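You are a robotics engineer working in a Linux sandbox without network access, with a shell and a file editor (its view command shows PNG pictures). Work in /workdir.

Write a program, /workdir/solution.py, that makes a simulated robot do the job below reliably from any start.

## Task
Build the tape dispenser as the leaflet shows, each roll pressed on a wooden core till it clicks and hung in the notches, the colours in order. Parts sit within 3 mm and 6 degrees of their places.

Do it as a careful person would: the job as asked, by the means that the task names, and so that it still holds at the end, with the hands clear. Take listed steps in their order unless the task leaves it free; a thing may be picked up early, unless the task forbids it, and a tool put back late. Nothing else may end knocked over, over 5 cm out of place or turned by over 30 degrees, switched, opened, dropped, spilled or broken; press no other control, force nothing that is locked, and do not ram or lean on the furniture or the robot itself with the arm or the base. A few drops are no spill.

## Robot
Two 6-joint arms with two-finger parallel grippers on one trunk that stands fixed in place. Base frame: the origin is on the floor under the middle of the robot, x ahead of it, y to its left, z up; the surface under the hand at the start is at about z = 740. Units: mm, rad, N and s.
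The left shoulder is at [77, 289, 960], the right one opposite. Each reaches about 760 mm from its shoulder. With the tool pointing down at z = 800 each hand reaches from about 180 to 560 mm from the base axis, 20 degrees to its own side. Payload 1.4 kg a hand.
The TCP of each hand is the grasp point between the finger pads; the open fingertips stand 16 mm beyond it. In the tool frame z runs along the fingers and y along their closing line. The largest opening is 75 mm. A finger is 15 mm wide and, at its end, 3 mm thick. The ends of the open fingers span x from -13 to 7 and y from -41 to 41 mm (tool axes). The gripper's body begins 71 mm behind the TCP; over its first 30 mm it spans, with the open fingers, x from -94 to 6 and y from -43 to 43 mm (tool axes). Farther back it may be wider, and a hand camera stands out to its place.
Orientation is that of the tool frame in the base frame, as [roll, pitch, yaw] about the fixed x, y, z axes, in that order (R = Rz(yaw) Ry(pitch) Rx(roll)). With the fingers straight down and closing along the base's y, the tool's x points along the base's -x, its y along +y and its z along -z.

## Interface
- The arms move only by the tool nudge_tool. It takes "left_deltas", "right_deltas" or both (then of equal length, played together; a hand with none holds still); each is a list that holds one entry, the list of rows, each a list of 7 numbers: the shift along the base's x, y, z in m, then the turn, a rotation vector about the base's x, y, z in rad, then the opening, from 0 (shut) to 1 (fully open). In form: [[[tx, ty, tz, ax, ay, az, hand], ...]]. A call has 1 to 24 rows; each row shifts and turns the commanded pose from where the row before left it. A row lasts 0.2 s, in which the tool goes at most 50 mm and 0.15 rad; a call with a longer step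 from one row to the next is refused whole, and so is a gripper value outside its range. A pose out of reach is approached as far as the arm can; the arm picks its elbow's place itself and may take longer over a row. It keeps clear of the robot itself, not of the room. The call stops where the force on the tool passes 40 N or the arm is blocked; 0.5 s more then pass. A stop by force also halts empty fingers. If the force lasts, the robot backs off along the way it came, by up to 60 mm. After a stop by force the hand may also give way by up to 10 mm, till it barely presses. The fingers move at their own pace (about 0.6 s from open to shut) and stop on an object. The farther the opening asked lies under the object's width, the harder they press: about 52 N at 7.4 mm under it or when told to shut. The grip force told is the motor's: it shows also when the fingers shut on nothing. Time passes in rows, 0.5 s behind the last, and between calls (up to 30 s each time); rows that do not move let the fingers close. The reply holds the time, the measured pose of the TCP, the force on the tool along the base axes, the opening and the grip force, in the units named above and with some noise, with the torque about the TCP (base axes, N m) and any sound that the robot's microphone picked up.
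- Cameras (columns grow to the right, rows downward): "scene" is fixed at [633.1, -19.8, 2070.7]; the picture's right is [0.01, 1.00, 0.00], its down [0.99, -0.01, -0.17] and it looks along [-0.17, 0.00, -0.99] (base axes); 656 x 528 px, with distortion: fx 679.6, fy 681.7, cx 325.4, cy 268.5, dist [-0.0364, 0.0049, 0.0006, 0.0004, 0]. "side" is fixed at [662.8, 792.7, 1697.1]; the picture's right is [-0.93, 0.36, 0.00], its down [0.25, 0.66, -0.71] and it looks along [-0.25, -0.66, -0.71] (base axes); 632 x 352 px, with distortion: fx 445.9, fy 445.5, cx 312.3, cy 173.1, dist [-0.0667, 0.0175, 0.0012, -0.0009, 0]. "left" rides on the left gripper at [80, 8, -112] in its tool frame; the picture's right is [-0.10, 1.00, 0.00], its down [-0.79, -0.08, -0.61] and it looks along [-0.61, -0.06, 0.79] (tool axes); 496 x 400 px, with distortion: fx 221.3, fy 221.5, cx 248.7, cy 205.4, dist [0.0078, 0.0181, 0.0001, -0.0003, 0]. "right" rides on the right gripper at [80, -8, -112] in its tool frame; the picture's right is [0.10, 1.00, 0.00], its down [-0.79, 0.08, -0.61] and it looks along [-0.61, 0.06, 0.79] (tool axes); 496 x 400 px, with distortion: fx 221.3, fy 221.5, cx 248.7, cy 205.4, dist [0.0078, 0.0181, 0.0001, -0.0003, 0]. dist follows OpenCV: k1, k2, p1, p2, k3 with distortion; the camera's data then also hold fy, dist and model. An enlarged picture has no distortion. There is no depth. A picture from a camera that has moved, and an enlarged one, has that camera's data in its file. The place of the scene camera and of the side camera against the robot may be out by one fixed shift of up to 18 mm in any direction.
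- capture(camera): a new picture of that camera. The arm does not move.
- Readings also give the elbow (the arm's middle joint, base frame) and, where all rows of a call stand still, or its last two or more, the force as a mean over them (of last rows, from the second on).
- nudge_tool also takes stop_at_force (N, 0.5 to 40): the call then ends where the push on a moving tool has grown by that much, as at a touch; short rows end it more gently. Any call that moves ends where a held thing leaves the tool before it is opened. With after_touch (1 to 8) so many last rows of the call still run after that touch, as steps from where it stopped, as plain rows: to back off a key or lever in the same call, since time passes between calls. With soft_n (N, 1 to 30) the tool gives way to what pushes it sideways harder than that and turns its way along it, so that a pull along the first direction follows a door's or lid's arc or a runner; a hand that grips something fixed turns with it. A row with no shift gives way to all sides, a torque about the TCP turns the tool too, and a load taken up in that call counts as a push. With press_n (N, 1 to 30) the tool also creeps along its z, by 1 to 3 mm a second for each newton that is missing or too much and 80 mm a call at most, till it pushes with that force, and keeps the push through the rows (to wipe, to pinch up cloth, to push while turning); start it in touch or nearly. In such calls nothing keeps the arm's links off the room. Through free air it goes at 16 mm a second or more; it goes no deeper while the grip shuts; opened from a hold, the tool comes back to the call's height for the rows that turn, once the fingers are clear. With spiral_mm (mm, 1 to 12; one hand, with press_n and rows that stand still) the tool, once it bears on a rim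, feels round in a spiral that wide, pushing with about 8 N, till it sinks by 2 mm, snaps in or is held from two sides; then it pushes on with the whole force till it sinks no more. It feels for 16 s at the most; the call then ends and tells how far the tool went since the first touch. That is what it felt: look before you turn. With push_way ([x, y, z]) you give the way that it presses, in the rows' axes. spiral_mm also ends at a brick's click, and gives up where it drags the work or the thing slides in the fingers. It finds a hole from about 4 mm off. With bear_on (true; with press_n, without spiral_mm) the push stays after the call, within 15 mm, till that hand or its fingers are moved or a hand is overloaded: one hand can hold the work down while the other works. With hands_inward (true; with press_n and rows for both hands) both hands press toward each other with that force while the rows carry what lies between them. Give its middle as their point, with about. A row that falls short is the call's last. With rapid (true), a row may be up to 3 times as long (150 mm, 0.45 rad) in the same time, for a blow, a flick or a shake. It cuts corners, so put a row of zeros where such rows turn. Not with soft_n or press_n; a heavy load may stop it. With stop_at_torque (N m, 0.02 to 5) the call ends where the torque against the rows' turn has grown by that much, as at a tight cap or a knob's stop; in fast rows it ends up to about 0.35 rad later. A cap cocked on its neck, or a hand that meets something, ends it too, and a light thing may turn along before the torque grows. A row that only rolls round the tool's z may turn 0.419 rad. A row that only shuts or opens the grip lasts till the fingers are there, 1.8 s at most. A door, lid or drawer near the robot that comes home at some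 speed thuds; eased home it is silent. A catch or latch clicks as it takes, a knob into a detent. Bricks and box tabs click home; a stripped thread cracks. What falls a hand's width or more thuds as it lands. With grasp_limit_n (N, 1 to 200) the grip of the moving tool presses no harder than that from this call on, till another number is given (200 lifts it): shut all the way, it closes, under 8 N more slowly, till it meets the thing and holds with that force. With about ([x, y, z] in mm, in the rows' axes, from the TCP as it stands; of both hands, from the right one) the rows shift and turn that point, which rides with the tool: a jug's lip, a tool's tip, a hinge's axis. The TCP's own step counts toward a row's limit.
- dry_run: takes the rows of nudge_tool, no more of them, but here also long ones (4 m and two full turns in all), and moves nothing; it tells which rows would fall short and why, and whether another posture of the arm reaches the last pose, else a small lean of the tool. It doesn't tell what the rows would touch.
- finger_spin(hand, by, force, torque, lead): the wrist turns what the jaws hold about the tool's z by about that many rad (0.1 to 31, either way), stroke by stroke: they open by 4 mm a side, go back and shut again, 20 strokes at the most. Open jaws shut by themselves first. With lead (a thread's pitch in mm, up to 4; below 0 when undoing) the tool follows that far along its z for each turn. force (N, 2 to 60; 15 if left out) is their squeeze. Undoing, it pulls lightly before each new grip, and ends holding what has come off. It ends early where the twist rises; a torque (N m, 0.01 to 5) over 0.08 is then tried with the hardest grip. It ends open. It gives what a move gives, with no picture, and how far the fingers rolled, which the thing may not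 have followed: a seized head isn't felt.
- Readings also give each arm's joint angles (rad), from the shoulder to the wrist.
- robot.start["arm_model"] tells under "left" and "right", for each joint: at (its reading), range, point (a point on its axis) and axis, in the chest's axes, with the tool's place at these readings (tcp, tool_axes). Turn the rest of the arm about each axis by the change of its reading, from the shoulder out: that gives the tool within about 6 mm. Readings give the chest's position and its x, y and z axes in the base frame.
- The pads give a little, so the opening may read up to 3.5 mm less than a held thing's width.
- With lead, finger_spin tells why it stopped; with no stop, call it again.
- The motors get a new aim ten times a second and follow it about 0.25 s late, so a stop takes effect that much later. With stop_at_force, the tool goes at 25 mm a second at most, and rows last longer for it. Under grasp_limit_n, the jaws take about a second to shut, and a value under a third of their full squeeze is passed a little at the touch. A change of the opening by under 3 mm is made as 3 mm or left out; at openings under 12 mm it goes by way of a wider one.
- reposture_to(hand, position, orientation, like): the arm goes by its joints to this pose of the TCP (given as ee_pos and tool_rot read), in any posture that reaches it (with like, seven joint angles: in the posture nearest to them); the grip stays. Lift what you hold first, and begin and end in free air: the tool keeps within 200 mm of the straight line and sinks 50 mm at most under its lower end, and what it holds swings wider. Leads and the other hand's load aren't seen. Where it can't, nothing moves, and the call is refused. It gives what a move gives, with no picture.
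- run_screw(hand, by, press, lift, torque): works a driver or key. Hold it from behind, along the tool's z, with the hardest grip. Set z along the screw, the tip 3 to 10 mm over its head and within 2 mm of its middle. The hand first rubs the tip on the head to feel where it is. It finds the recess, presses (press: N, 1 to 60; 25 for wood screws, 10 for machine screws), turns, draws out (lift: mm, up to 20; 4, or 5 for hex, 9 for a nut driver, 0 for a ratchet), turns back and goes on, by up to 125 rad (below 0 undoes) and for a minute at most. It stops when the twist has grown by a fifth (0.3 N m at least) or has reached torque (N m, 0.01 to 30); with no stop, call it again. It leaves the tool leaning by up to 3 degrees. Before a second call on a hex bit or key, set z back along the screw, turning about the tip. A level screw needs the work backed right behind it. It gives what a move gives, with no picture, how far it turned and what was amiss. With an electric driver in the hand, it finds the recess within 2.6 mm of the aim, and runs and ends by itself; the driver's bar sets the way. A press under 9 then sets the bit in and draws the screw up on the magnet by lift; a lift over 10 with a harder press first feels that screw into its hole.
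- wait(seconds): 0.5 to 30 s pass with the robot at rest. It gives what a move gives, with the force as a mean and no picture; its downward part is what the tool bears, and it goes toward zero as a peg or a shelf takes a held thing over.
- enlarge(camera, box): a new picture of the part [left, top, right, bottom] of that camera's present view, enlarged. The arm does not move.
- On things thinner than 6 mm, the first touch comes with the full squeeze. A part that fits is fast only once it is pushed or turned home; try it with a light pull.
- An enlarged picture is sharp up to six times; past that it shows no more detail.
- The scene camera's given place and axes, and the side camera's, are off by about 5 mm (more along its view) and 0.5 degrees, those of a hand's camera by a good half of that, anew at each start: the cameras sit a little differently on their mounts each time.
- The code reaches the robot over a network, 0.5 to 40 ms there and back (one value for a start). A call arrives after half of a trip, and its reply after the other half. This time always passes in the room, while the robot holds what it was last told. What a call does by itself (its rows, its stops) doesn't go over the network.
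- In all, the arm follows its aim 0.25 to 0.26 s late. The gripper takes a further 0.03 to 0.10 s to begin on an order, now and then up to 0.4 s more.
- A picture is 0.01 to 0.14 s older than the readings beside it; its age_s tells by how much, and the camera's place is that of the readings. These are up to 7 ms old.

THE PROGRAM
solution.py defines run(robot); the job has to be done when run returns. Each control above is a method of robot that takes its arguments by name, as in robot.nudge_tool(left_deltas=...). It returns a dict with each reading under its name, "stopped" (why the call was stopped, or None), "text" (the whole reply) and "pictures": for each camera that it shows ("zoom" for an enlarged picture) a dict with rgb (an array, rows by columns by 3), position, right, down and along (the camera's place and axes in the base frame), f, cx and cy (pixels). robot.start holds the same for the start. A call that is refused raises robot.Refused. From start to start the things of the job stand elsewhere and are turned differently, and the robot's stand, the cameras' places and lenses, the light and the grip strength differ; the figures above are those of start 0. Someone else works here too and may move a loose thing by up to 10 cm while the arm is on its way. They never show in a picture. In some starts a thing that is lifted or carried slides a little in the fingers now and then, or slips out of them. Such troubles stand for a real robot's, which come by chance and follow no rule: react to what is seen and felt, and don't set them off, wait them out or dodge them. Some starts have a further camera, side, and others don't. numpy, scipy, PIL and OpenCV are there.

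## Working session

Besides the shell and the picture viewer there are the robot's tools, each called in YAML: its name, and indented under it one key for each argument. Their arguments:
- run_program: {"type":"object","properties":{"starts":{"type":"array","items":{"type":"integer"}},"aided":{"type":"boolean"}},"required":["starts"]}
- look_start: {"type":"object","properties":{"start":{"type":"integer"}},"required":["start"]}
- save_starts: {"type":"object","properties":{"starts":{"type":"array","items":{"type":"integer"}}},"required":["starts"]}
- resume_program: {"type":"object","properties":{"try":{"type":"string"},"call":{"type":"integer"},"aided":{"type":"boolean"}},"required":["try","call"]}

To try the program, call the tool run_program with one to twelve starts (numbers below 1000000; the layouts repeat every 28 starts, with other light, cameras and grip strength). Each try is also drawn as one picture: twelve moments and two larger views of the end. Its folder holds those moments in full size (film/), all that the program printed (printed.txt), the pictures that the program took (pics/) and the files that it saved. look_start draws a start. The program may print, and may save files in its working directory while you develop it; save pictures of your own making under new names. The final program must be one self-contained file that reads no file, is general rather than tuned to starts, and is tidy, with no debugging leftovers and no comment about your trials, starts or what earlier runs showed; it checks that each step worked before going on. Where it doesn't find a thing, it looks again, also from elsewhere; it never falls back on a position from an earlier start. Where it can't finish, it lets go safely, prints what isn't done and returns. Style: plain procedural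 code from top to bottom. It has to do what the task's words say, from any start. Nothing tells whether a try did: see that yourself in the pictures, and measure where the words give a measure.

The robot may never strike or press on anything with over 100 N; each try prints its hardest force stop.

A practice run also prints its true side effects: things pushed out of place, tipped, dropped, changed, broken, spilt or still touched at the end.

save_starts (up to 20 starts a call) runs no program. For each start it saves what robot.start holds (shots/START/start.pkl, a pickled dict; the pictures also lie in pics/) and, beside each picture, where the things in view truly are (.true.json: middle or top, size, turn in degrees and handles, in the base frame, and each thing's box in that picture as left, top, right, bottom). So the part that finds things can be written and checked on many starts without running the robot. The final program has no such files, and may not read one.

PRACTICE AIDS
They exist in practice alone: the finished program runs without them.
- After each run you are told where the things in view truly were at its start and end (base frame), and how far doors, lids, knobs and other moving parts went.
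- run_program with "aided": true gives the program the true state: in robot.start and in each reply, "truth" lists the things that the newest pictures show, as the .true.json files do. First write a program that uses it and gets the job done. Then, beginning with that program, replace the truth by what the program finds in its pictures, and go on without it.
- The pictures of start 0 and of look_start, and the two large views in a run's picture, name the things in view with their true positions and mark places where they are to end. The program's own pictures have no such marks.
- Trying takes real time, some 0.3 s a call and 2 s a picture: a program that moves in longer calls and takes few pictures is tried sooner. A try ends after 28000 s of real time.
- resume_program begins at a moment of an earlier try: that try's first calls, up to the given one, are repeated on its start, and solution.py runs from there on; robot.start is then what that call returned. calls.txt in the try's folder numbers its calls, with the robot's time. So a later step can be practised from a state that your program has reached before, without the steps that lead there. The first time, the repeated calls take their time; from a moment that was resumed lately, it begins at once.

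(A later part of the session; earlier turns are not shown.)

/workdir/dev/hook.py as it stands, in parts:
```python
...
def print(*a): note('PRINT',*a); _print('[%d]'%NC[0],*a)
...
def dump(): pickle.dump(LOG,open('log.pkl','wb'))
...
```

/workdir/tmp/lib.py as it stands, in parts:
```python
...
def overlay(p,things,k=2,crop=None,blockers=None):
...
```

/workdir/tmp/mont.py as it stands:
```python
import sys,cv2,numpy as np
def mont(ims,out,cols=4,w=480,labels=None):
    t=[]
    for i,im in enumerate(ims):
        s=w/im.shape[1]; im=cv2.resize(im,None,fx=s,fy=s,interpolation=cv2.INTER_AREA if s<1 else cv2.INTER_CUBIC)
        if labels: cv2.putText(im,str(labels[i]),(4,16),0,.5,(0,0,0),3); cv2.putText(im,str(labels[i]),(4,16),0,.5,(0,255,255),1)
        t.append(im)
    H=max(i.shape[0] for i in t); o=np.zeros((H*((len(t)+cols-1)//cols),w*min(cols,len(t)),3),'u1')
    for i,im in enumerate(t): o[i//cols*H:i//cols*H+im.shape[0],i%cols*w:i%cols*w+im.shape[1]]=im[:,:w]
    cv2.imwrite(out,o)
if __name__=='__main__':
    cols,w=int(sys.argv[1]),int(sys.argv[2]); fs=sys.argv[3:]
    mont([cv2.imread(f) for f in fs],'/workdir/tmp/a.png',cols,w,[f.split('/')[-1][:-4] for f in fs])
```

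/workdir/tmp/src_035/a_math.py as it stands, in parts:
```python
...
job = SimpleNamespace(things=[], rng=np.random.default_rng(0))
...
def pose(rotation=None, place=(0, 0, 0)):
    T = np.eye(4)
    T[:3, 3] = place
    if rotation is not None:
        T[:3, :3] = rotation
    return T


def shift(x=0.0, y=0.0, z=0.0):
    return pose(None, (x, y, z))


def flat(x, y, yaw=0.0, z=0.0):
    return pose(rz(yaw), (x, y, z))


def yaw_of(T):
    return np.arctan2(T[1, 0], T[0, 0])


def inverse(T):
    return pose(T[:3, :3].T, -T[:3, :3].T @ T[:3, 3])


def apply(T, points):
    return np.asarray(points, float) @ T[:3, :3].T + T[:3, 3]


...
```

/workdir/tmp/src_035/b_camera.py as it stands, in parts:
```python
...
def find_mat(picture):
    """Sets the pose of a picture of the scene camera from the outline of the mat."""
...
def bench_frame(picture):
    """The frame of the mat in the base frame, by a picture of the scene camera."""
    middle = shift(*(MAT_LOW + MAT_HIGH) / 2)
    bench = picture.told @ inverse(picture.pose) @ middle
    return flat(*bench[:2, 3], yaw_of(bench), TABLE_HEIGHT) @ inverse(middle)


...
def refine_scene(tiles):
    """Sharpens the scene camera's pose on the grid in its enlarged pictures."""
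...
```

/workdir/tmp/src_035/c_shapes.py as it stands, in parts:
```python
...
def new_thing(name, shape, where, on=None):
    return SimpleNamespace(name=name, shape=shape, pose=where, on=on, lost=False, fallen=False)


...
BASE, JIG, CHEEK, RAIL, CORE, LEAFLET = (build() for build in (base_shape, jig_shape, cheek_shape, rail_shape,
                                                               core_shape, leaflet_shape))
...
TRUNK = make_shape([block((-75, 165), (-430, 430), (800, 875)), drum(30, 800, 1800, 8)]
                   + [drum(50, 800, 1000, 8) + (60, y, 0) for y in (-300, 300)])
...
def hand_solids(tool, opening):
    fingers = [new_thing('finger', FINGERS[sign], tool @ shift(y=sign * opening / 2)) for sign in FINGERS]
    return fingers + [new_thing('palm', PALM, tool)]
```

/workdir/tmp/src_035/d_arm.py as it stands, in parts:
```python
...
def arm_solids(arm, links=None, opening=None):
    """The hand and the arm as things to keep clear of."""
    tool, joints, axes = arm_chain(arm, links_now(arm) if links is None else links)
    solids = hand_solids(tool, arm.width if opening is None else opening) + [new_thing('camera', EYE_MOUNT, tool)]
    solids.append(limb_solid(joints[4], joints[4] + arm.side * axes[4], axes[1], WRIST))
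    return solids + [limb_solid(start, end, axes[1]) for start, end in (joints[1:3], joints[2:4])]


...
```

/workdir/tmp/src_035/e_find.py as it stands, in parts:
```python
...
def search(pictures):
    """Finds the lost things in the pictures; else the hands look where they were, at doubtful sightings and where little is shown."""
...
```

View /workdir/tmp/a.png

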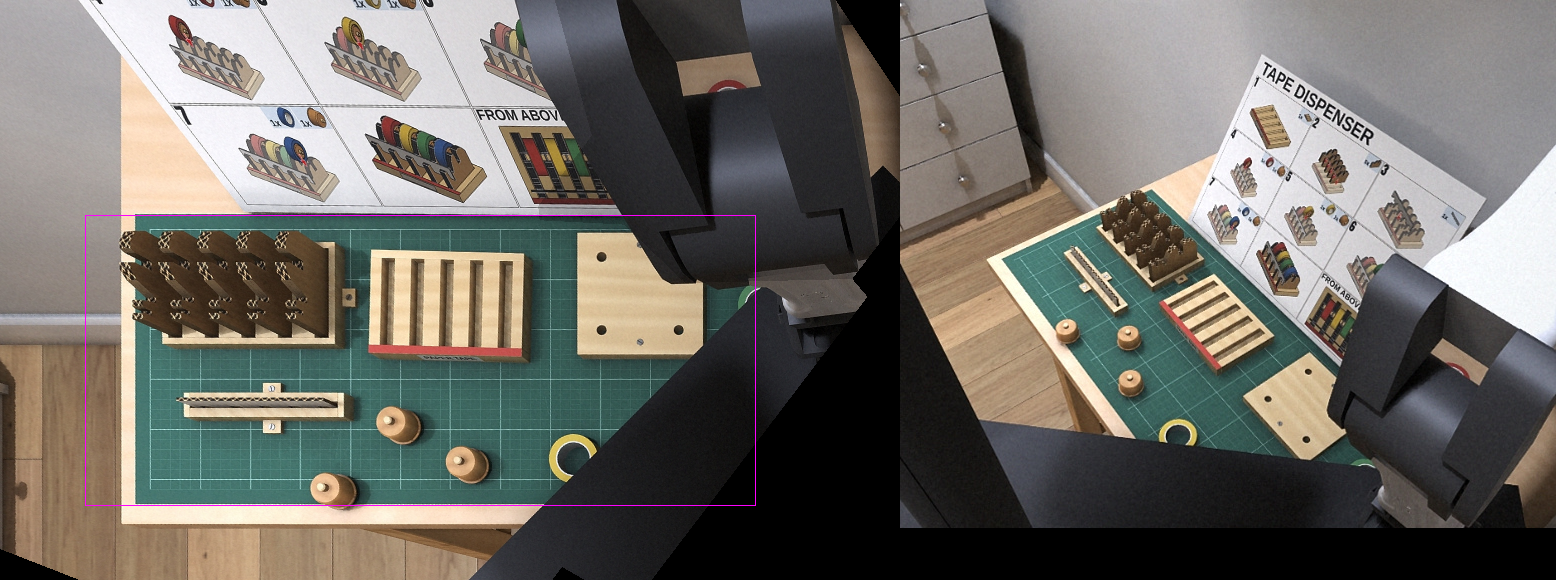

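```bash
cd /workdir/tmp; cat > leaf.py <<'E'
from lib import *
import re,os
rows=[]
for f in sorted(glob.glob('/workdir/runs/0[23]*/log.pkl')):
    run,s=re.search(r'runs/(\d+)_start(\d+)',f).groups(); s=int(s)
    if int(run)<27: continue
    try: L=pickle.load(open(f,'rb'))
    except Exception as e: continue
    S=[e for e in L if e['kind']=='sight' and e.get('bench') is not None]
    if not S: continue
    e=S[0]; th={n:p for n,_,p in e['things']}
    true=None
    for q in L:
        if q['kind']=='sight' and q.get('truth'):
            tr=q['truth']['things'] if isinstance(q['truth'],dict) else q['truth']
            for t in tr:
                if t['name']=='leaflet':
                    c=apply(inverse(e['bench']),np.array(t['centre'],float))
                    if c[0]<600: true=c
                    else: nb=c
    rows.append((run,s,th['jig'][0,3],th['leaflet'][:2,3],np.degrees(yaw_of(th['leaflet'])),true))
    err=None if true is None else th['leaflet'][0,3]-true[0]
    if err is None or abs(err)>5 or abs(th['jig'][0,3]-494.5)>5: print(run,s,s%28,'jig %.0f'%th['jig'][0,3],'leaflet',th['leaflet'][:2,3].round(),'true',None if true is None else true.round())
print(len(rows))
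E
python leaf.py; ls cache | head -50 | tr '\n' ' '; cat reg2.py; sed -n 1,170p ../src/c_sight.py
```

```text
027 113 1 jig 494 leaflet [251. 253.] true [245. 346. 133.]
027 115 3 jig 494 leaflet [321. 264.] true [314. 356. 133.]
027 119 7 jig 494 leaflet [328. 263.] true [320. 355. 133.]
027 129 17 jig 494 leaflet [319. 264.] true [314. 356. 133.]
028 148 8 jig 494 leaflet [307. 256.] true [298. 347. 133.]
028 154 14 jig 494 leaflet [313. 257.] true [308. 349. 133.]
028 155 15 jig 494 leaflet [321. 264.] true [314. 356. 133.]
028 158 18 jig 494 leaflet [320. 266.] true [315. 356. 133.]
028 160 20 jig 494 leaflet [320. 265.] true [315. 356. 133.]
028 162 22 jig 494 leaflet [319. 265.] true [314. 356. 133.]
029 168 0 jig 494 leaflet [300. 249.] true [309. 359. 133.]
029 169 1 jig 494 leaflet [251. 254.] true [245. 346. 133.]
029 171 3 jig 494 leaflet [320. 263.] true [314. 356. 133.]
029 175 7 jig 494 leaflet [328. 265.] true [320. 355. 133.]
029 192 24 jig 494 leaflet [320. 265.] true [315. 355. 133.]
029 193 25 jig 494 leaflet [320. 264.] true [315. 356. 133.]
030 169 1 jig 494 leaflet [251. 254.] true [245. 346. 133.]
030 192 24 jig 494 leaflet [320. 265.] true [315. 355. 133.]
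030 196 0 jig 494 leaflet [297. 249.] true [309. 358. 133.]
030 197 1 jig 494 leaflet [250. 252.] true [245. 346. 133.]
030 198 2 jig 494 leaflet [320. 264.] true [315. 356. 133.]
030 202 6 jig 495 leaflet [329. 249.] true [318. 355. 133.]
031 225 1 jig 494 leaflet [250. 255.] true [245. 346. 133.]
031 227 3 jig 495 leaflet [308. 260.] true [314. 357. 133.]
031 253 1 jig 494 leaflet [253. 254.] true [245. 346. 133.]
031 255 3 jig 494 leaflet [319. 264.] true [314. 356. 133.]
032 232 8 jig 494 leaflet [304. 255.] true [298. 347. 133.]
033 237 13 jig 495 leaflet [308. 265.] true [314. 360. 133.]
033 238 14 jig 494 leaflet [314. 257.] true [308. 349. 133.]
034 261 9 jig 494 leaflet [317. 249.] true [323. 354. 133.]
034 262 10 jig 495 leaflet [334. 249.] true [315. 356. 133.]
034 265 13 jig 495 leaflet [325. 248.] true [314. 360. 133.]
035 281 1 jig 494 leaflet [252. 253.] true [245. 346. 133.]
035 294 14 jig 494 leaflet [315. 257.] true [308. 349. 133.]
035 297 17 jig 494 leaflet [320. 264.] true [314. 356. 133.]
035 302 22 jig 494 leaflet [321. 266.] true [314. 356. 133.]
036 320 12 jig 494 leaflet [307. 258.] true [301. 351. 133.]
036 325 17 jig 494 leaflet [306. 249.] true [314. 356. 133.]
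038 1008 0 jig 545 leaflet [276. 265.] true [359. 359. 133.]
87
112.pkl 113.pkl 114.pkl 115.pkl 116.pkl 119.pkl 121.pkl 123.pkl 125.pkl 126.pkl 128.pkl 129.pkl 145.pkl 146.pkl 148.pkl 150.pkl 154.pkl 155.pkl 158.pkl 160.pkl 161.pkl 162.pkl 163.pkl 168.pkl 169.pkl 171.pkl 172.pkl 174.pkl 175.pkl 176.pkl 180.pkl 192.pkl 193.pkl 194.pkl 195.pkl 196.pkl 197.pkl 198.pkl 199.pkl 200.pkl 201.pkl 202.pkl 225.pkl 227.pkl 228.pkl 229.pkl 230.pkl 231.pkl 232.pkl 233.pkl exec(open('/workdir/tmp/reg.py').read())
REC=[]; _fr=fit_resting
def fit_resting(thing,*a,**k):
    f=_fr(thing,*a,**k); REC.append((thing.name,thing.shape,f)); return f
FIX={'jig':(494.5,180),'rack':(110,180),'holder':(124.5,70)}
def true_spots(s,name):
    if name in FIX: return [np.array(FIX[name])]
    B=inverse(bench_truth(s)); return [apply(B,t['centre'])[:2] for t in truths(s) if name.replace(' roll',' tape') in t['name']]
def off(s,name,shape,where): return min([np.linalg.norm(apply(where,shape.middle)[:2]-c) for c in true_spots(s,name)]+[999])
OUT={}
ss=[int(x) for x in sys.argv[2:]] or STARTS[int(sys.argv[1])::2]
for s in ss:
    T,P=cached(s); t0=time.time()
    job.jig,job.base=add_thing('jig',JIG),add_thing('base',BASE); fx=[job.jig,job.base,add_thing('rack',FULL_RACK),add_thing('holder',FULL_HOLDER)]
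    find_lost(T); txt=['T:%s'%t.name+('lost' if t.lost else 'off') for t in fx if t.lost or off(s,t.name,t.shape,t.pose)>5]
    for t in fx: t.lost=True
    th=fx+[add_thing(f'{c} roll',ROLLS[c]) for c in TAPES]+[add_thing('core',CORE) for _ in TAPES]; REC.clear()
    find_lost(T+P); res={}
    for name in dict.fromkeys(t.name for t in th):
        mine=[t for t in th if t.name==name]; F=[f for n,sh,f in REC if n==name]; sh=mine[0].shape
        good=[f.merit for f in F if any(not t.lost and f.pose is t.pose for t in mine)]; bad=[f.merit for f in F if f.score>.55 and off(s,name,sh,f.pose)>6]
        res[name]=(min(good+[9]),max(bad+[0]))
        for t in mine:
            if t.lost: txt.append(name+' LOST')
            elif off(s,name,sh,t.pose)>3: txt.append(name+' OFF %.0f'%off(s,name,sh,t.pose))
        if res[name][0]-res[name][1]<.2: txt.append('%s margin %.2f/%.2f'%(name,*res[name])+' '.join(' %s:%.2f,%.2f'%(apply(f.pose,sh.middle).round(),f.score,f.merit) for f in F if f.score>.55 and f.merit>res[name][0]-.15)*(len(sys.argv)>2))
    OUT[s]=res; print(s,'%.0fs'%(time.time()-t0),'; '.join(txt),flush=True)
pickle.dump(OUT,open(f'tmp/reg2_{sys.argv[1]}.pkl','wb'))
# ---------------------------------------------------------------- finding parts in pictures

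# Each colour as log(red / green) and log(blue / green), with how far each may stray.
COLOURS = {'mat': (-0.45, -0.08, 0.2, 0.12), 'wood': (0.13, -0.22, 0.08, 0.13), 'timber': (0.25, -0.4, 0.2, 0.3),
           'core': (0.3, -0.43, 0.09, 0.13), 'red': (0.85, -0.03, 0.25, 0.15), 'yellow': (0.12, -0.75, 0.1, 0.22),
           'green': (-0.42, -0.31, 0.15, 0.08), 'blue': (-0.37, 0.46, 0.22, 0.2)}
ON_TABLE = np.array([1, 1, 0.05, 0.0005, 0.0005, 0.01])
EDGE_DOUBT = 0.3  # by how many mm blur may make a whole outline look smaller or larger


def others(*left_out):
    """The things whose places are known, but for these."""
    return [thing for thing in job.things
            if not (thing.lost or thing.on and thing.on.lost or any(thing is out for out in left_out))]


def in_view(picture, points, blockers):
    """Which of the points the picture shows."""
    eye = picture.pose[:3, 3]
    shown = in_frame(picture, project(picture, points), 4) & ((points - eye) @ picture.pose[:3, 2] > 20)
    for thing in blockers + picture.hand:
        ways, centre = points[shown] - eye, apply(thing.pose, thing.shape.middle) - eye
        near = np.linalg.norm(np.cross(ways, centre), axis=1) < thing.shape.radius * np.linalg.norm(ways, axis=1)
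        index = np.nonzero(shown)[0][near]
        if len(index):
            shown[index] = ~hides(thing, points[index], eye)
    return shown


def edge_samples(picture, shape, where, blockers):
    """The visible samples of a shape's edges: places, pixels, inward normals in the picture, tones, weights."""
    rows = shape.edges if abs(where[2, 0]) < 0.6 else shape.edges_lying
    view = apply(inverse(where), picture.pose[:3, 3]) - rows[:, :3]
    view /= np.linalg.norm(view, axis=1, keepdims=True)
    first, second = rows[:, 9:12], rows[:, 12:15]
    facing = (first * view).sum(1) * (second * view).sum(1) < 0.02 * np.minimum((first * second).sum(1), 0)
    rows, view = rows[facing], view[facing]
    shown = in_view(picture, apply(where, rows[:, :3]), blockers + [new_thing('', shape, where)])
    rows, view = rows[shown], view[shown]
    points = apply(where, rows[:, :3])
    pixels = project(picture, points)
    along, inward = (project(picture, points + 0.01 * rows[:, k:k + 3] @ where[:3, :3].T) - pixels for k in (3, 6))
    normals = along[:, ::-1] * (-1, 1) / (np.linalg.norm(along, axis=1, keepdims=True) + 1e-9)
    normals *= np.sign((normals * inward).sum(1, keepdims=True))
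    return SimpleNamespace(points=points, pixels=pixels, normals=normals, tones=rows[:, 15:],
                           weights=np.linalg.norm(np.cross(rows[:, 3:6], view), axis=1),
                           scale=picture.f / ((points - picture.pose[:3, 3]) @ picture.pose[:3, 2]))


def edge_responses(picture, samples, reach):
    """How strongly the picture changes in the expected way, at each pixel's step along the samples' normals."""
    steps = np.arange(-reach - 1, reach + 2)
    places = samples.pixels[:, None] + steps[:, None] * samples.normals[:, None]
    beside = 1.3 * samples.normals[:, None, ::-1] * (-1, 1)
    profile = sum(sample(picture.rgb, places + k * beside) for k in (-1, 0, 1)) / 3
    change = (profile[:, 2:] - profile[:, :-2]) / 2 / (gaussian_filter1d(profile, 4, axis=1)[:, 1:-1] + 12)
    response = np.where(samples.tones.any(1)[:, None], (change * samples.tones[:, None]).sum(2),
                        0.5 * np.linalg.norm(change, axis=2))
    return gaussian_filter1d(response, 0.6, axis=1)


def saturate(response):
    return np.maximum(response, 0) / (np.abs(response) + 0.03)


def evidence(shape, where, pictures, slack=0.6, blockers=()):
    """The strength of the edges found within slack (mm) of the shape's, and the most that it could be."""
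    found = expected = 0.0
    for picture in pictures:
        samples = edge_samples(picture, shape, where, list(blockers))
        if len(samples.points):
            near = np.abs(np.arange(-12, 13)) <= np.maximum(slack * samples.scale, 1)[:, None]
            weights = samples.weights * np.minimum(samples.scale, 1.5) ** 2
            found += weights @ (saturate(edge_responses(picture, samples, 12)) * near).max(1)
            expected += weights.sum()
    return found, expected


def fit(thing, pictures, doubt, frame=None, blockers=None):
    """Moves a thing till its edges lie on the pictures'. doubt is how far it may shift and turn in that frame."""
    first, blockers = thing.pose, others(thing) if blockers is None else blockers
    frame = first if frame is None else frame
    x, rng, doubt = np.zeros(6), np.random.default_rng(0), np.asarray(doubt, float)

    def moved(x):
        return frame @ twist(np.eye(4), x) @ inverse(frame) @ first

    def measure(scatter):
        for picture in pictures:
            samples = edge_samples(picture, thing.shape, moved(x), blockers)
            if len(samples.points) > 3:
                J = np.stack([((project(picture, apply(moved(x + 1e-3 * step) @ inverse(moved(x)), samples.points))
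                                - samples.pixels) * samples.normals).sum(1) * 1e3 for step in np.eye(6)], axis=1)
                spread = np.median(np.linalg.norm(J * scatter, axis=1))
                yield samples, J, spread, edge_responses(picture, samples, int(min(3 * spread + 4, 70)))

    width = np.linalg.norm(doubt * np.r_[1, 1, 1, np.full(3, thing.shape.radius / 2)])
    for share in (1, 0.4, 0.16, 0.06):
        if share * width > 0.7:
            tries = np.r_[np.zeros((1, 6)), rng.normal(size=(1200, 6)) * doubt * share]
            score, total = np.zeros(len(tries)), 1.0
            for samples, J, spread, response in measure(doubt * share):
                table = maximum_filter1d(saturate(response), 1 + 2 * int(0.15 * spread + 0.7), axis=1)
                table = gaussian_filter1d(table, 0.1 * spread + 0.5, axis=1)
                steps = np.clip(np.rint(tries @ J.T) + table.shape[1] // 2, 0, table.shape[1] - 1).astype(int)
                weights = samples.weights * np.minimum(samples.scale, 1.5) ** 2
                score, total = score + table[np.arange(len(J)), steps] @ weights, total + weights.sum()
            x = x + tries[np.argmax(score / total - 0.006 * (((x + tries) / doubt) ** 2).sum(1))]
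    shrink, prior = 0.0, np.r_[doubt, EDGE_DOUBT] ** -2.0
    for window in (2.5, 1.5, 1.0):
        H, pull = np.diag(prior), -prior * np.r_[x, shrink]
        for samples, J, _, response in measure(np.zeros(6)):
            steps, rows, J = np.arange(-3, 4) - shrink * samples.scale[:, None], np.arange(len(J)), np.c_[J, samples.scale]
            peaks = (response[:, 1:-1] >= response[:, :-2]) & (response[:, 1:-1] >= response[:, 2:])
            merit = saturate(response[:, 1:-1]) ** 2 * peaks / (1 + (steps / window) ** 2)
            before, top, after = (response[rows, merit.argmax(1) + k] for k in range(3))
            error = steps[rows, merit.argmax(1)] + (after - before) / np.maximum(2 * (2 * top - before - after), 1e-6)
            weight = 0.25 * samples.weights * (merit.max(1) > 0) * saturate(top) ** 2
            weight /= (1 + (error / window) ** 2) ** 2 * (0.4 ** 2 + (0.25 * samples.scale) ** 2)
            H, pull = H + J.T * weight @ J, pull + J.T @ (weight * error)
        step = np.linalg.solve(H, pull)
        x, shrink = x + step[:6], shrink + step[6]
    found, expected = evidence(thing.shape, moved(x), pictures, blockers=blockers)
    return SimpleNamespace(pose=moved(x), score=found / (expected + 10), seen=expected, x=x,
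                           doubt=np.sqrt(np.diag(np.linalg.inv(H)))[:6], shrink=shrink)


def colour_match(picture, pixels, colour):
    """How well the picture has that colour at these pixels, from 0 to 1."""
    if picture.chroma is None:
        light = np.log(cv2.GaussianBlur(picture.rgb, (0, 0), 1) + 4)
        picture.chroma = light[..., ::2] - light[..., 1:2]
        on_mat = picture.chroma[mat_mask(picture) > 0]
        if len(on_mat) > 5000:
            picture.chroma -= np.clip(np.median(on_mat, axis=0) - COLOURS['mat'][:2], -0.1, 0.1)
    return np.exp(-0.5 * (((sample(picture.chroma, pixels) - COLOURS[colour][:2]) / COLOURS[colour][2:]) ** 2).sum(-1))


def candidates(shape, pictures, yaws):
    """Yields the level poses at which the pictures show the shape's colours, the best first, each with its match."""
    level, step = next(iter(shape.spots.values()))[0, 2], 3.0
    points = plane_points(AREA_LOW, AREA_HIGH, step, level)
    maps, total = dict.fromkeys(shape.spots, 0.0), 0.15
    tall = [thing for thing in others() if thing.shape.radius > 45 and apply(thing.pose, thing.shape.corners)[:, 2].max() > 25]
    for picture in pictures:
        pixels = project(picture, points)
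        shown = in_view(picture, points.reshape(-1, 3), tall).reshape(points.shape[:2])
        sharpness = picture.f * picture.pose[2, 3] / ((points - picture.pose[:3, 3]) ** 2).sum(2)
        weight = shown * np.minimum(sharpness, 1) ** 2 * (sample(picture.rgb, pixels).max(2) > 30)
        total = total + weight
        for colour in maps:
            maps[colour] = maps[colour] + weight * colour_match(picture, pixels, colour)
    half, scores = int(shape.radius / step) + 8, []
    for yaw in yaws:
        scores.append(1)
        for colour, spots in shape.spots.items():
            kernel = np.zeros((2 * half + 1, 2 * half + 1), np.float32)
            np.add.at(kernel, tuple(np.rint((spots @ rz(yaw).T)[:, 1::-1].T / step).astype(int) + half), 1 / len(spots))
            shares = cv2.filter2D((maps[colour] / total).astype(np.float32), -1, kernel, borderType=cv2.BORDER_CONSTANT)
            scores[-1] *= np.abs(shares) ** (1 / len(maps))
    match, turned = np.max(scores, axis=0), np.argmax(scores, axis=0)
    best = match - 0.6 * cv2.blur(match, (25, 25))
    while best.max() > 0.1:
        at = np.unravel_index(np.argmax(best), best.shape)
        yield flat(*points[at][:2], yaws[turned[at]]), match[at]
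        best[np.linalg.norm(points - points[at], axis=2) < 24] = 0
```

```bash
cd /workdir/tmp; cat reg.py; grep -h -A12 '"leaflet"' ../shots/0/pics/*scene*.true.json | tr -d '\n ' | cut -c1-400; echo; ls cache | wc -l; cat ../src/a_math.py | sed -n 1,60p
```

```text
exec(open('/workdir/tmp/lib.py').read())
add_grips()
STARTS=sorted(int(f.split('/')[-1][:-4]) for f in glob.glob('/workdir/tmp/cache/*.pkl'))
def cached(s):
    c=pickle.load(open(f'/workdir/tmp/cache/{s}.pkl','rb')); L=c['log']
    for e in L:
        p=e['pic']; p.rgb=cv2.imdecode(p.rgb,1)[...,::-1].astype('f4'); p.chroma=None; p.hand=hand_solids(p.pose@inverse(e['eye']),e['width']) if 'eye' in e else []
    S=[e for e in L if e['kind']=='sight']; job.arms=[]
    job.things=[t for t in things_of(S[-1]) if t.name in('trunk','leaflet')]
    return tiles_of(L),[e['pic'] for e in S if e['pic'].support]
{"time_s":0.0,"things":[{"name":"dispenserbase","centre":[426.0,-74.0,748.0],"size":[150.0,101.0,16.0],"yaw":-136.0,"tilt":0,"foot_top_z":[740.0,756.0],"box":[245,232,336,323]},{"name":"notchedcheek","centre":[624.0,107.0,772.0],"size":[10.0,84.0,53.0],"yaw":-135.0,"tilt":0,"foot_top_z":[746.0,799.0],"box":[368,362,405,397]},{"name":"notchedcheek","centre":[598.0,82.0,772.0],"size":[10.0,84.0,53.0

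68
"""Builds the tape dispenser of the leaflet with two soft arms.

All places are kept in the frame of the grid on the cutting mat (x along the bench, y away from the robot, z up,
mm), which every camera can see. The arms are calibrated against that grid, and each grasp and each fit is
steered by pictures from the hand's own camera.
"""
import itertools
from types import SimpleNamespace

import cv2
import numpy as np
from scipy.ndimage import gaussian_filter1d, maximum_filter1d
from scipy.spatial import ConvexHull
from scipy.spatial.transform import Rotation

job = SimpleNamespace(things=[], rng=np.random.default_rng(0))


class Trouble(Exception):
    """A step that cannot go on as planned."""


# ---------------------------------------------------------------- poses

def turn(vector):
    return cv2.Rodrigues(np.asarray(vector, float))[0]


def rx(angle):
    return turn([angle, 0, 0])


def ry(angle):
    return turn([0, angle, 0])


def rz(angle):
    return turn([0, 0, angle])


def pose(rotation=None, place=(0, 0, 0)):
    T = np.eye(4)
    T[:3, 3] = place
    if rotation is not None:
        T[:3, :3] = rotation
    return T


def shift(x=0.0, y=0.0, z=0.0):
    return pose(None, (x, y, z))


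def flat(x, y, yaw=0.0, z=0.0):
    return pose(rz(yaw), (x, y, z))


def yaw_of(T):
    return np.arctan2(T[1, 0], T[0, 0])
```

```bash
cd /workdir/tmp; cat > leaf2.py <<'E'
exec(open('/workdir/tmp/reg.py').read())
import re,os
# build a data set: scene picture, tiles, survey pictures, truth of the leaflet
os.makedirs('cache2',exist_ok=True)
for f in sorted(glob.glob('/workdir/runs/0[23]*/log.pkl')):
    run,s=re.search(r'runs/(\d+)_start(\d+)',f).groups(); s=int(s)
    if int(run)<27 or os.path.exists(f'cache2/{s}.pkl'): continue
    try: L=pickle.load(open(f,'rb'))
    except Exception: continue
    S=[e for e in L if e['kind']=='sight' and e.get('bench') is not None]
    if not S: continue
    true=None
    for q in L:
        if q['kind']=='sight' and q.get('truth'):
            for t in (q['truth']['things'] if isinstance(q['truth'],dict) else q['truth']):
                if t['name']=='leaflet' and apply(inverse(S[0]['bench']),np.array(t['centre'],float))[0]<600: true=t
    first=[i for i,e in enumerate(L) if e is S[0]][0]
    keep=[e for e in L[:first] if e['kind'] in('scene','sight')]
    sends=[e for e in L[:first] if e['kind']=='send']
    for e in keep: e.pop('truth',None); e.pop('fits',None)
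    pickle.dump(dict(log=keep,true=true,bench=S[0]['bench'],things=S[0]['things'],sends=sends[:6]),open(f'cache2/{s}.pkl','wb'))
    if s<130 and true: print(s,s%28,true['size'],true['yaw'],np.degrees(yaw_of(S[0]['bench'])).round(1),true['foot_top_z'],apply(inverse(S[0]['bench']),np.array(true['centre'],float)).round())
E
python leaf2.py; ls cache2 | wc -l
```

```text
112 0 [420.0, 193.0, 265.0] -136.0 -135.0 [740.0, 1005.0] [309. 358. 133.]
113 1 [420.0, 193.0, 265.0] -133.0 -135.0 [740.0, 1005.0] [245. 346. 133.]
114 2 [420.0, 193.0, 265.0] -134.0 -135.0 [740.0, 1005.0] [316. 361. 133.]
115 3 [420.0, 193.0, 265.0] -135.0 -135.0 [740.0, 1005.0] [314. 356. 133.]
116 4 [420.0, 193.0, 265.0] -135.0 -135.0 [740.0, 1005.0] [315. 356. 133.]
119 7 [420.0, 193.0, 265.0] -134.0 -135.0 [740.0, 1005.0] [320. 355. 133.]
121 9 [420.0, 193.0, 265.0] -135.0 -135.0 [740.0, 1005.0] [323. 354. 133.]
125 13 [420.0, 193.0, 265.0] -90.0 -90.0 [740.0, 1005.0] [314. 360. 133.]
128 16 [420.0, 193.0, 265.0] -89.0 -90.0 [740.0, 1005.0] [303. 354. 133.]
129 17 [420.0, 193.0, 265.0] -135.0 -135.0 [740.0, 1005.0] [314. 356. 133.]
82
```

```bash
cd /workdir/tmp; cat > reg3.py <<'E'
exec(open('/workdir/tmp/lib.py').read())
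STARTS=sorted(int(f.split('/')[-1][:-4]) for f in glob.glob('/workdir/tmp/cache2/*.pkl'))
def cached(s):
    c=pickle.load(open(f'/workdir/tmp/cache2/{s}.pkl','rb')); L=c['log']
    for e in L:
        p=e['pic']; p.rgb=cv2.imdecode(p.rgb,1)[...,::-1].astype('f4'); p.chroma=None; p.hand=hand_solids(p.pose@inverse(e['eye']),e['width']) if 'eye' in e else []
    S=[e for e in L if e['kind']=='sight']; sc=[e['pic'] for e in L if e['kind']=='scene']
    n0=S[0]['pic'].n; job.scene=sc[0]; T=[p for p in sc[1:] if p.n<n0]
    job.scene.pose=T[0].pose@inverse(T[0].told)@job.scene.told
    B=c['bench']; job.arms=[]
    for name,side in(('left',1.),('right',-1.)):
        m=[e['motors'] for e in c['sends'] if e['arm']==name and e['n']<job.scene.n]
        if m:
            a=SimpleNamespace(name=name,side=side,width=75,shoulder=inverse(bench_frame(job.scene))@shift(60,300*side,960),m=m[-1]); job.arms.append(a)
    solids=[q for a in job.arms for q in arm_solids(a,a.m)]
    for p in T+[job.scene]: p.hand=solids
    job.trunk=new_thing('trunk',TRUNK,inverse(bench_frame(job.scene))); job.things=[job.trunk]
    t=c['true']; true=None if t is None else inverse(B)@flat(*t['centre'][:2],np.radians(t['yaw']),740)@shift(0,-96.5)
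    return T,[e['pic'] for e in S if e['pic'].support],true,{n:p for n,_,p in c['things']}
E
cat > c3.py <<'E'
exec(open('reg3.py').read())
ims=[]
for s in (1008,115,113,128,262,261):
    T,P,true,th=cached(s)
    im=overlay(job.scene,[new_thing('l',LEAFLET,true)],1,blockers=[job.trunk]); ims.append(cv2.resize(im,(520,420)))
cv2.imwrite('a.png',np.vstack([np.hstack(ims[:3]),np.hstack(ims[3:])]))
E
python c3.py
```

```text
Traceback (most recent call last):
  File "/workdir/tmp/c3.py", line 4, in <module>
    T,P,true,th=cached(s)
                ~~~~~~^^^
  File "<string>", line 9, in cached
ValueError: matmul: Input operand 0 does not have enough dimensions (has 0, gufunc core with signature (n?,k),(k,m?)->(n?,m?) requires 1)
```

View /workdir/tmp/a.png

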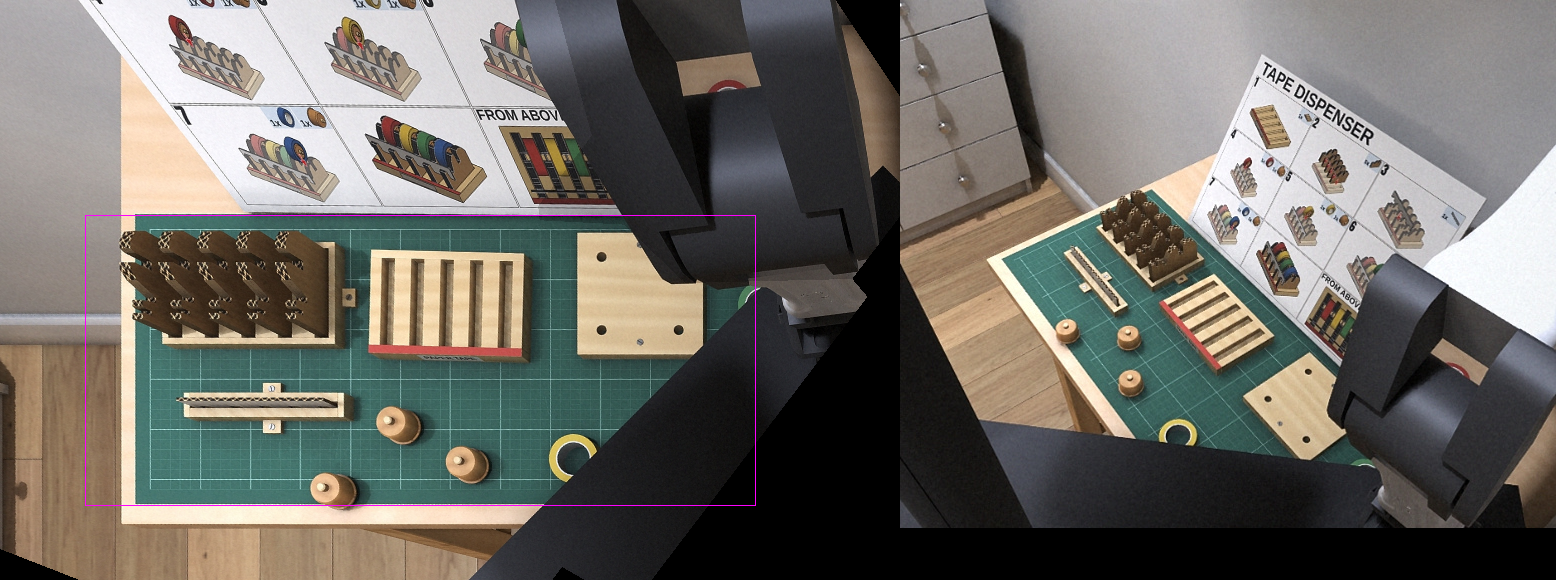

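```bash
cd /workdir/tmp; python - <<'E'
s=open('reg3.py').read()
s=s.replace("    job.scene.pose=T[0].pose@inverse(T[0].told)@job.scene.told\n","    job.things=[]; find_mat(job.scene); job.rough=job.scene.pose; refine_scene(T)\n")
open('reg3.py','w').write(s)
E
python c3.py
```

```text
(no output)
```

View /workdir/tmp/a.png

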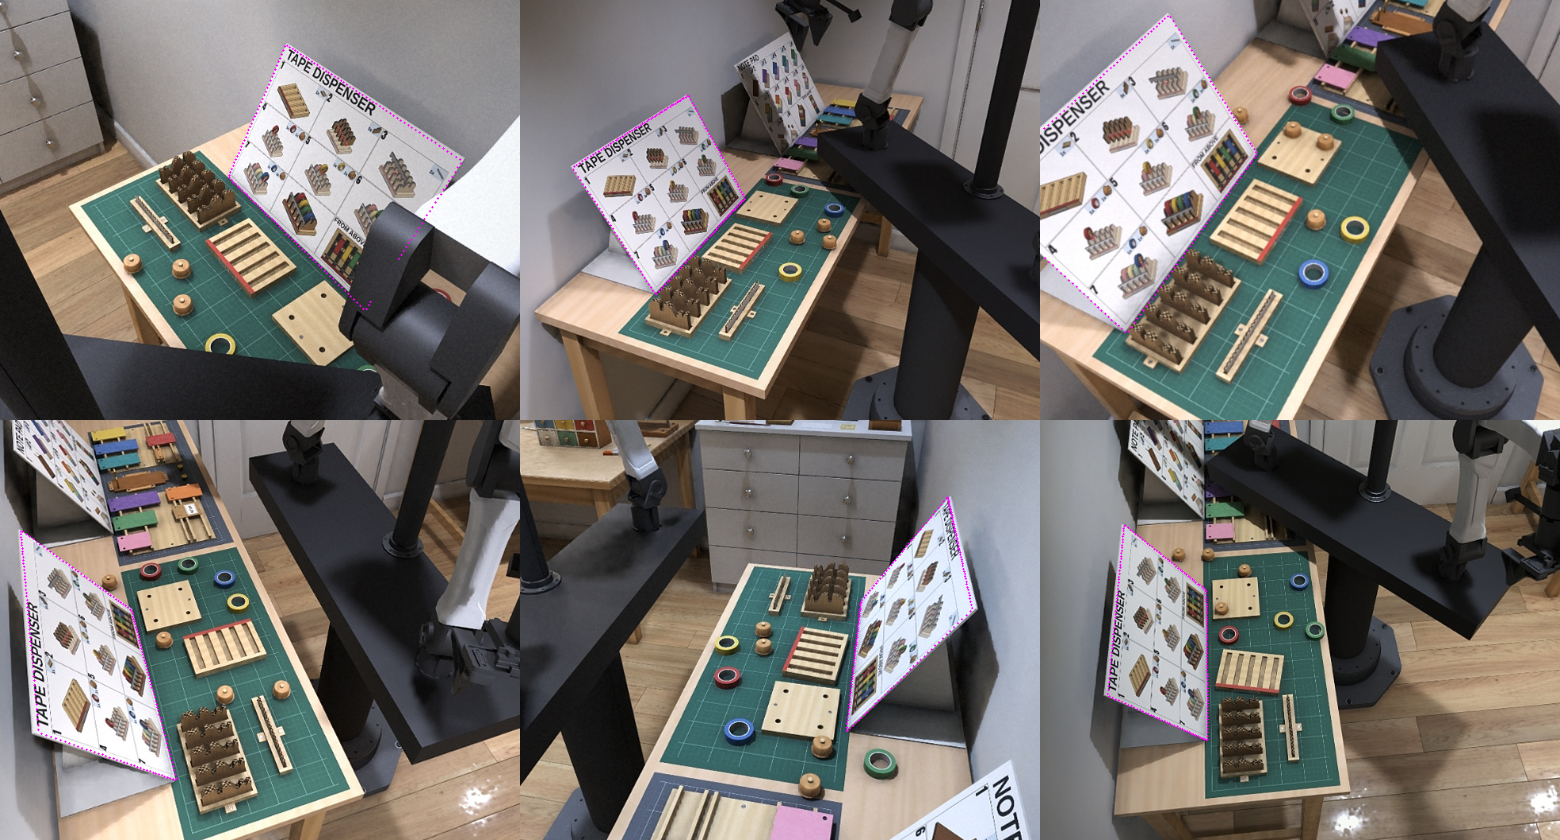

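save_starts:
  starts: [400,401,402,403,404,405,406,407,408,409,410,411,412,413,414,415,416,417,418,419]

```text
shots/400: start.pkl, pics/000_scene.true.json, pics/000_right.true.json, pics/000_left.true.json, pics/000_side.true.json
shots/401: start.pkl, pics/000_scene.true.json, pics/000_right.true.json, pics/000_left.true.json, pics/000_side.true.json
shots/402: start.pkl, pics/000_scene.true.json, pics/000_right.true.json, pics/000_left.true.json, pics/000_side.true.json
shots/403: start.pkl, pics/000_scene.true.json, pics/000_right.true.json, pics/000_left.true.json, pics/000_side.true.json
shots/404: start.pkl, pics/000_scene.true.json, pics/000_right.true.json, pics/000_left.true.json, pics/000_side.true.json
shots/405: start.pkl, pics/000_scene.true.json, pics/000_right.true.json, pics/000_left.true.json, pics/000_side.true.json
shots/406: start.pkl, pics/000_scene.true.json, pics/000_right.true.json, pics/000_left.true.json, pics/000_side.true.json
shots/407: start.pkl, pics/000_scene.true.json, pics/000_right.true.json, pics/000_left.true.json, pics/000_side.true.json
shots/408: start.pkl, pics/000_scene.true.json, pics/000_right.true.json, pics/000_left.true.json, pics/000_side.true.json
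shots/409: start.pkl, pics/000_scene.true.json, pics/000_right.true.json, pics/000_left.true.json, pics/000_side.true.json
shots/410: start.pkl, pics/000_scene.true.json, pics/000_right.true.json, pics/000_left.true.json, pics/000_side.true.json
shots/411: start.pkl, pics/000_scene.true.json, pics/000_right.true.json, pics/000_left.true.json, pics/000_side.true.json
shots/412: start.pkl, pics/000_scene.true.json, pics/000_right.true.json, pics/000_left.true.json, pics/000_side.true.json
shots/413: start.pkl, pics/000_scene.true.json, pics/000_right.true.json, pics/000_left.true.json, pics/000_side.true.json
shots/414: start.pkl, pics/000_scene.true.json, pics/000_right.true.json, pics/000_left.true.json, pics/000_side.true.json
shots/415: start.pkl, pics/000_scene.true.json, pics/000_right.true.json, pics/000_left.true.json, pics/000_side.true.json
shots/416: start.pkl, pics/000_scene.true.json, pics/000_right.true.json, pics/000_left.true.json, pics/000_side.true.json
shots/417: start.pkl, pics/000_scene.true.json, pics/000_right.true.json, pics/000_left.true.json, pics/000_side.true.json
shots/418: start.pkl, pics/000_scene.true.json, pics/000_right.true.json, pics/000_left.true.json, pics/000_side.true.json
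shots/419: start.pkl, pics/000_scene.true.json, pics/000_right.true.json, pics/000_left.true.json, pics/000_side.true.json
```

save_starts:
  starts: [420,421,422,423,424,425,426,427,428,429,430,431,432,433,434,435,436,437,438,439]

```text
shots/420: start.pkl, pics/000_scene.true.json, pics/000_right.true.json, pics/000_left.true.json, pics/000_side.true.json
shots/421: start.pkl, pics/000_scene.true.json, pics/000_right.true.json, pics/000_left.true.json, pics/000_side.true.json
shots/422: start.pkl, pics/000_scene.true.json, pics/000_right.true.json, pics/000_left.true.json, pics/000_side.true.json
shots/423: start.pkl, pics/000_scene.true.json, pics/000_right.true.json, pics/000_left.true.json, pics/000_side.true.json
shots/424: start.pkl, pics/000_scene.true.json, pics/000_right.true.json, pics/000_left.true.json, pics/000_side.true.json
shots/425: start.pkl, pics/000_scene.true.json, pics/000_right.true.json, pics/000_left.true.json, pics/000_side.true.json
shots/426: start.pkl, pics/000_scene.true.json, pics/000_right.true.json, pics/000_left.true.json, pics/000_side.true.json
shots/427: start.pkl, pics/000_scene.true.json, pics/000_right.true.json, pics/000_left.true.json, pics/000_side.true.json
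shots/428: start.pkl, pics/000_scene.true.json, pics/000_right.true.json, pics/000_left.true.json, pics/000_side.true.json
shots/429: start.pkl, pics/000_scene.true.json, pics/000_right.true.json, pics/000_left.true.json, pics/000_side.true.json
shots/430: start.pkl, pics/000_scene.true.json, pics/000_right.true.json, pics/000_left.true.json, pics/000_side.true.json
shots/431: start.pkl, pics/000_scene.true.json, pics/000_right.true.json, pics/000_left.true.json, pics/000_side.true.json
shots/432: start.pkl, pics/000_scene.true.json, pics/000_right.true.json, pics/000_left.true.json, pics/000_side.true.json
shots/433: start.pkl, pics/000_scene.true.json, pics/000_right.true.json, pics/000_left.true.json, pics/000_side.true.json
shots/434: start.pkl, pics/000_scene.true.json, pics/000_right.true.json, pics/000_left.true.json, pics/000_side.true.json
shots/435: start.pkl, pics/000_scene.true.json, pics/000_right.true.json, pics/000_left.true.json, pics/000_side.true.json
shots/436: start.pkl, pics/000_scene.true.json, pics/000_right.true.json, pics/000_left.true.json, pics/000_side.true.json
shots/437: start.pkl, pics/000_scene.true.json, pics/000_right.true.json, pics/000_left.true.json, pics/000_side.true.json
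shots/438: start.pkl, pics/000_scene.true.json, pics/000_right.true.json, pics/000_left.true.json, pics/000_side.true.json
shots/439: start.pkl, pics/000_scene.true.json, pics/000_right.true.json, pics/000_left.true.json, pics/000_side.true.json
```

save_starts:
  starts: [440,441,442,443,444,445,446,447,448,449,450,451,452,453,454,455,456,457,458,459]

```text
shots/440: start.pkl, pics/000_scene.true.json, pics/000_right.true.json, pics/000_left.true.json, pics/000_side.true.json
shots/441: start.pkl, pics/000_scene.true.json, pics/000_right.true.json, pics/000_left.true.json, pics/000_side.true.json
shots/442: start.pkl, pics/000_scene.true.json, pics/000_right.true.json, pics/000_left.true.json, pics/000_side.true.json
shots/443: start.pkl, pics/000_scene.true.json, pics/000_right.true.json, pics/000_left.true.json, pics/000_side.true.json
shots/444: start.pkl, pics/000_scene.true.json, pics/000_right.true.json, pics/000_left.true.json, pics/000_side.true.json
shots/445: start.pkl, pics/000_scene.true.json, pics/000_right.true.json, pics/000_left.true.json, pics/000_side.true.json
shots/446: start.pkl, pics/000_scene.true.json, pics/000_right.true.json, pics/000_left.true.json, pics/000_side.true.json
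shots/447: start.pkl, pics/000_scene.true.json, pics/000_right.true.json, pics/000_left.true.json, pics/000_side.true.json
shots/448: start.pkl, pics/000_scene.true.json, pics/000_right.true.json, pics/000_left.true.json, pics/000_side.true.json
shots/449: start.pkl, pics/000_scene.true.json, pics/000_right.true.json, pics/000_left.true.json, pics/000_side.true.json
shots/450: start.pkl, pics/000_scene.true.json, pics/000_right.true.json, pics/000_left.true.json, pics/000_side.true.json
shots/451: start.pkl, pics/000_scene.true.json, pics/000_right.true.json, pics/000_left.true.json, pics/000_side.true.json
shots/452: start.pkl, pics/000_scene.true.json, pics/000_right.true.json, pics/000_left.true.json, pics/000_side.true.json
shots/453: start.pkl, pics/000_scene.true.json, pics/000_right.true.json, pics/000_left.true.json, pics/000_side.true.json
shots/454: start.pkl, pics/000_scene.true.json, pics/000_right.true.json, pics/000_left.true.json, pics/000_side.true.json
shots/455: start.pkl, pics/000_scene.true.json, pics/000_right.true.json, pics/000_left.true.json, pics/000_side.true.json
shots/456: start.pkl, pics/000_scene.true.json, pics/000_right.true.json, pics/000_left.true.json, pics/000_side.true.json
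shots/457: start.pkl, pics/000_scene.true.json, pics/000_right.true.json, pics/000_left.true.json, pics/000_side.true.json
shots/458: start.pkl, pics/000_scene.true.json, pics/000_right.true.json, pics/000_left.true.json, pics/000_side.true.json
shots/459: start.pkl, pics/000_scene.true.json, pics/000_right.true.json, pics/000_left.true.json, pics/000_side.true.json
```

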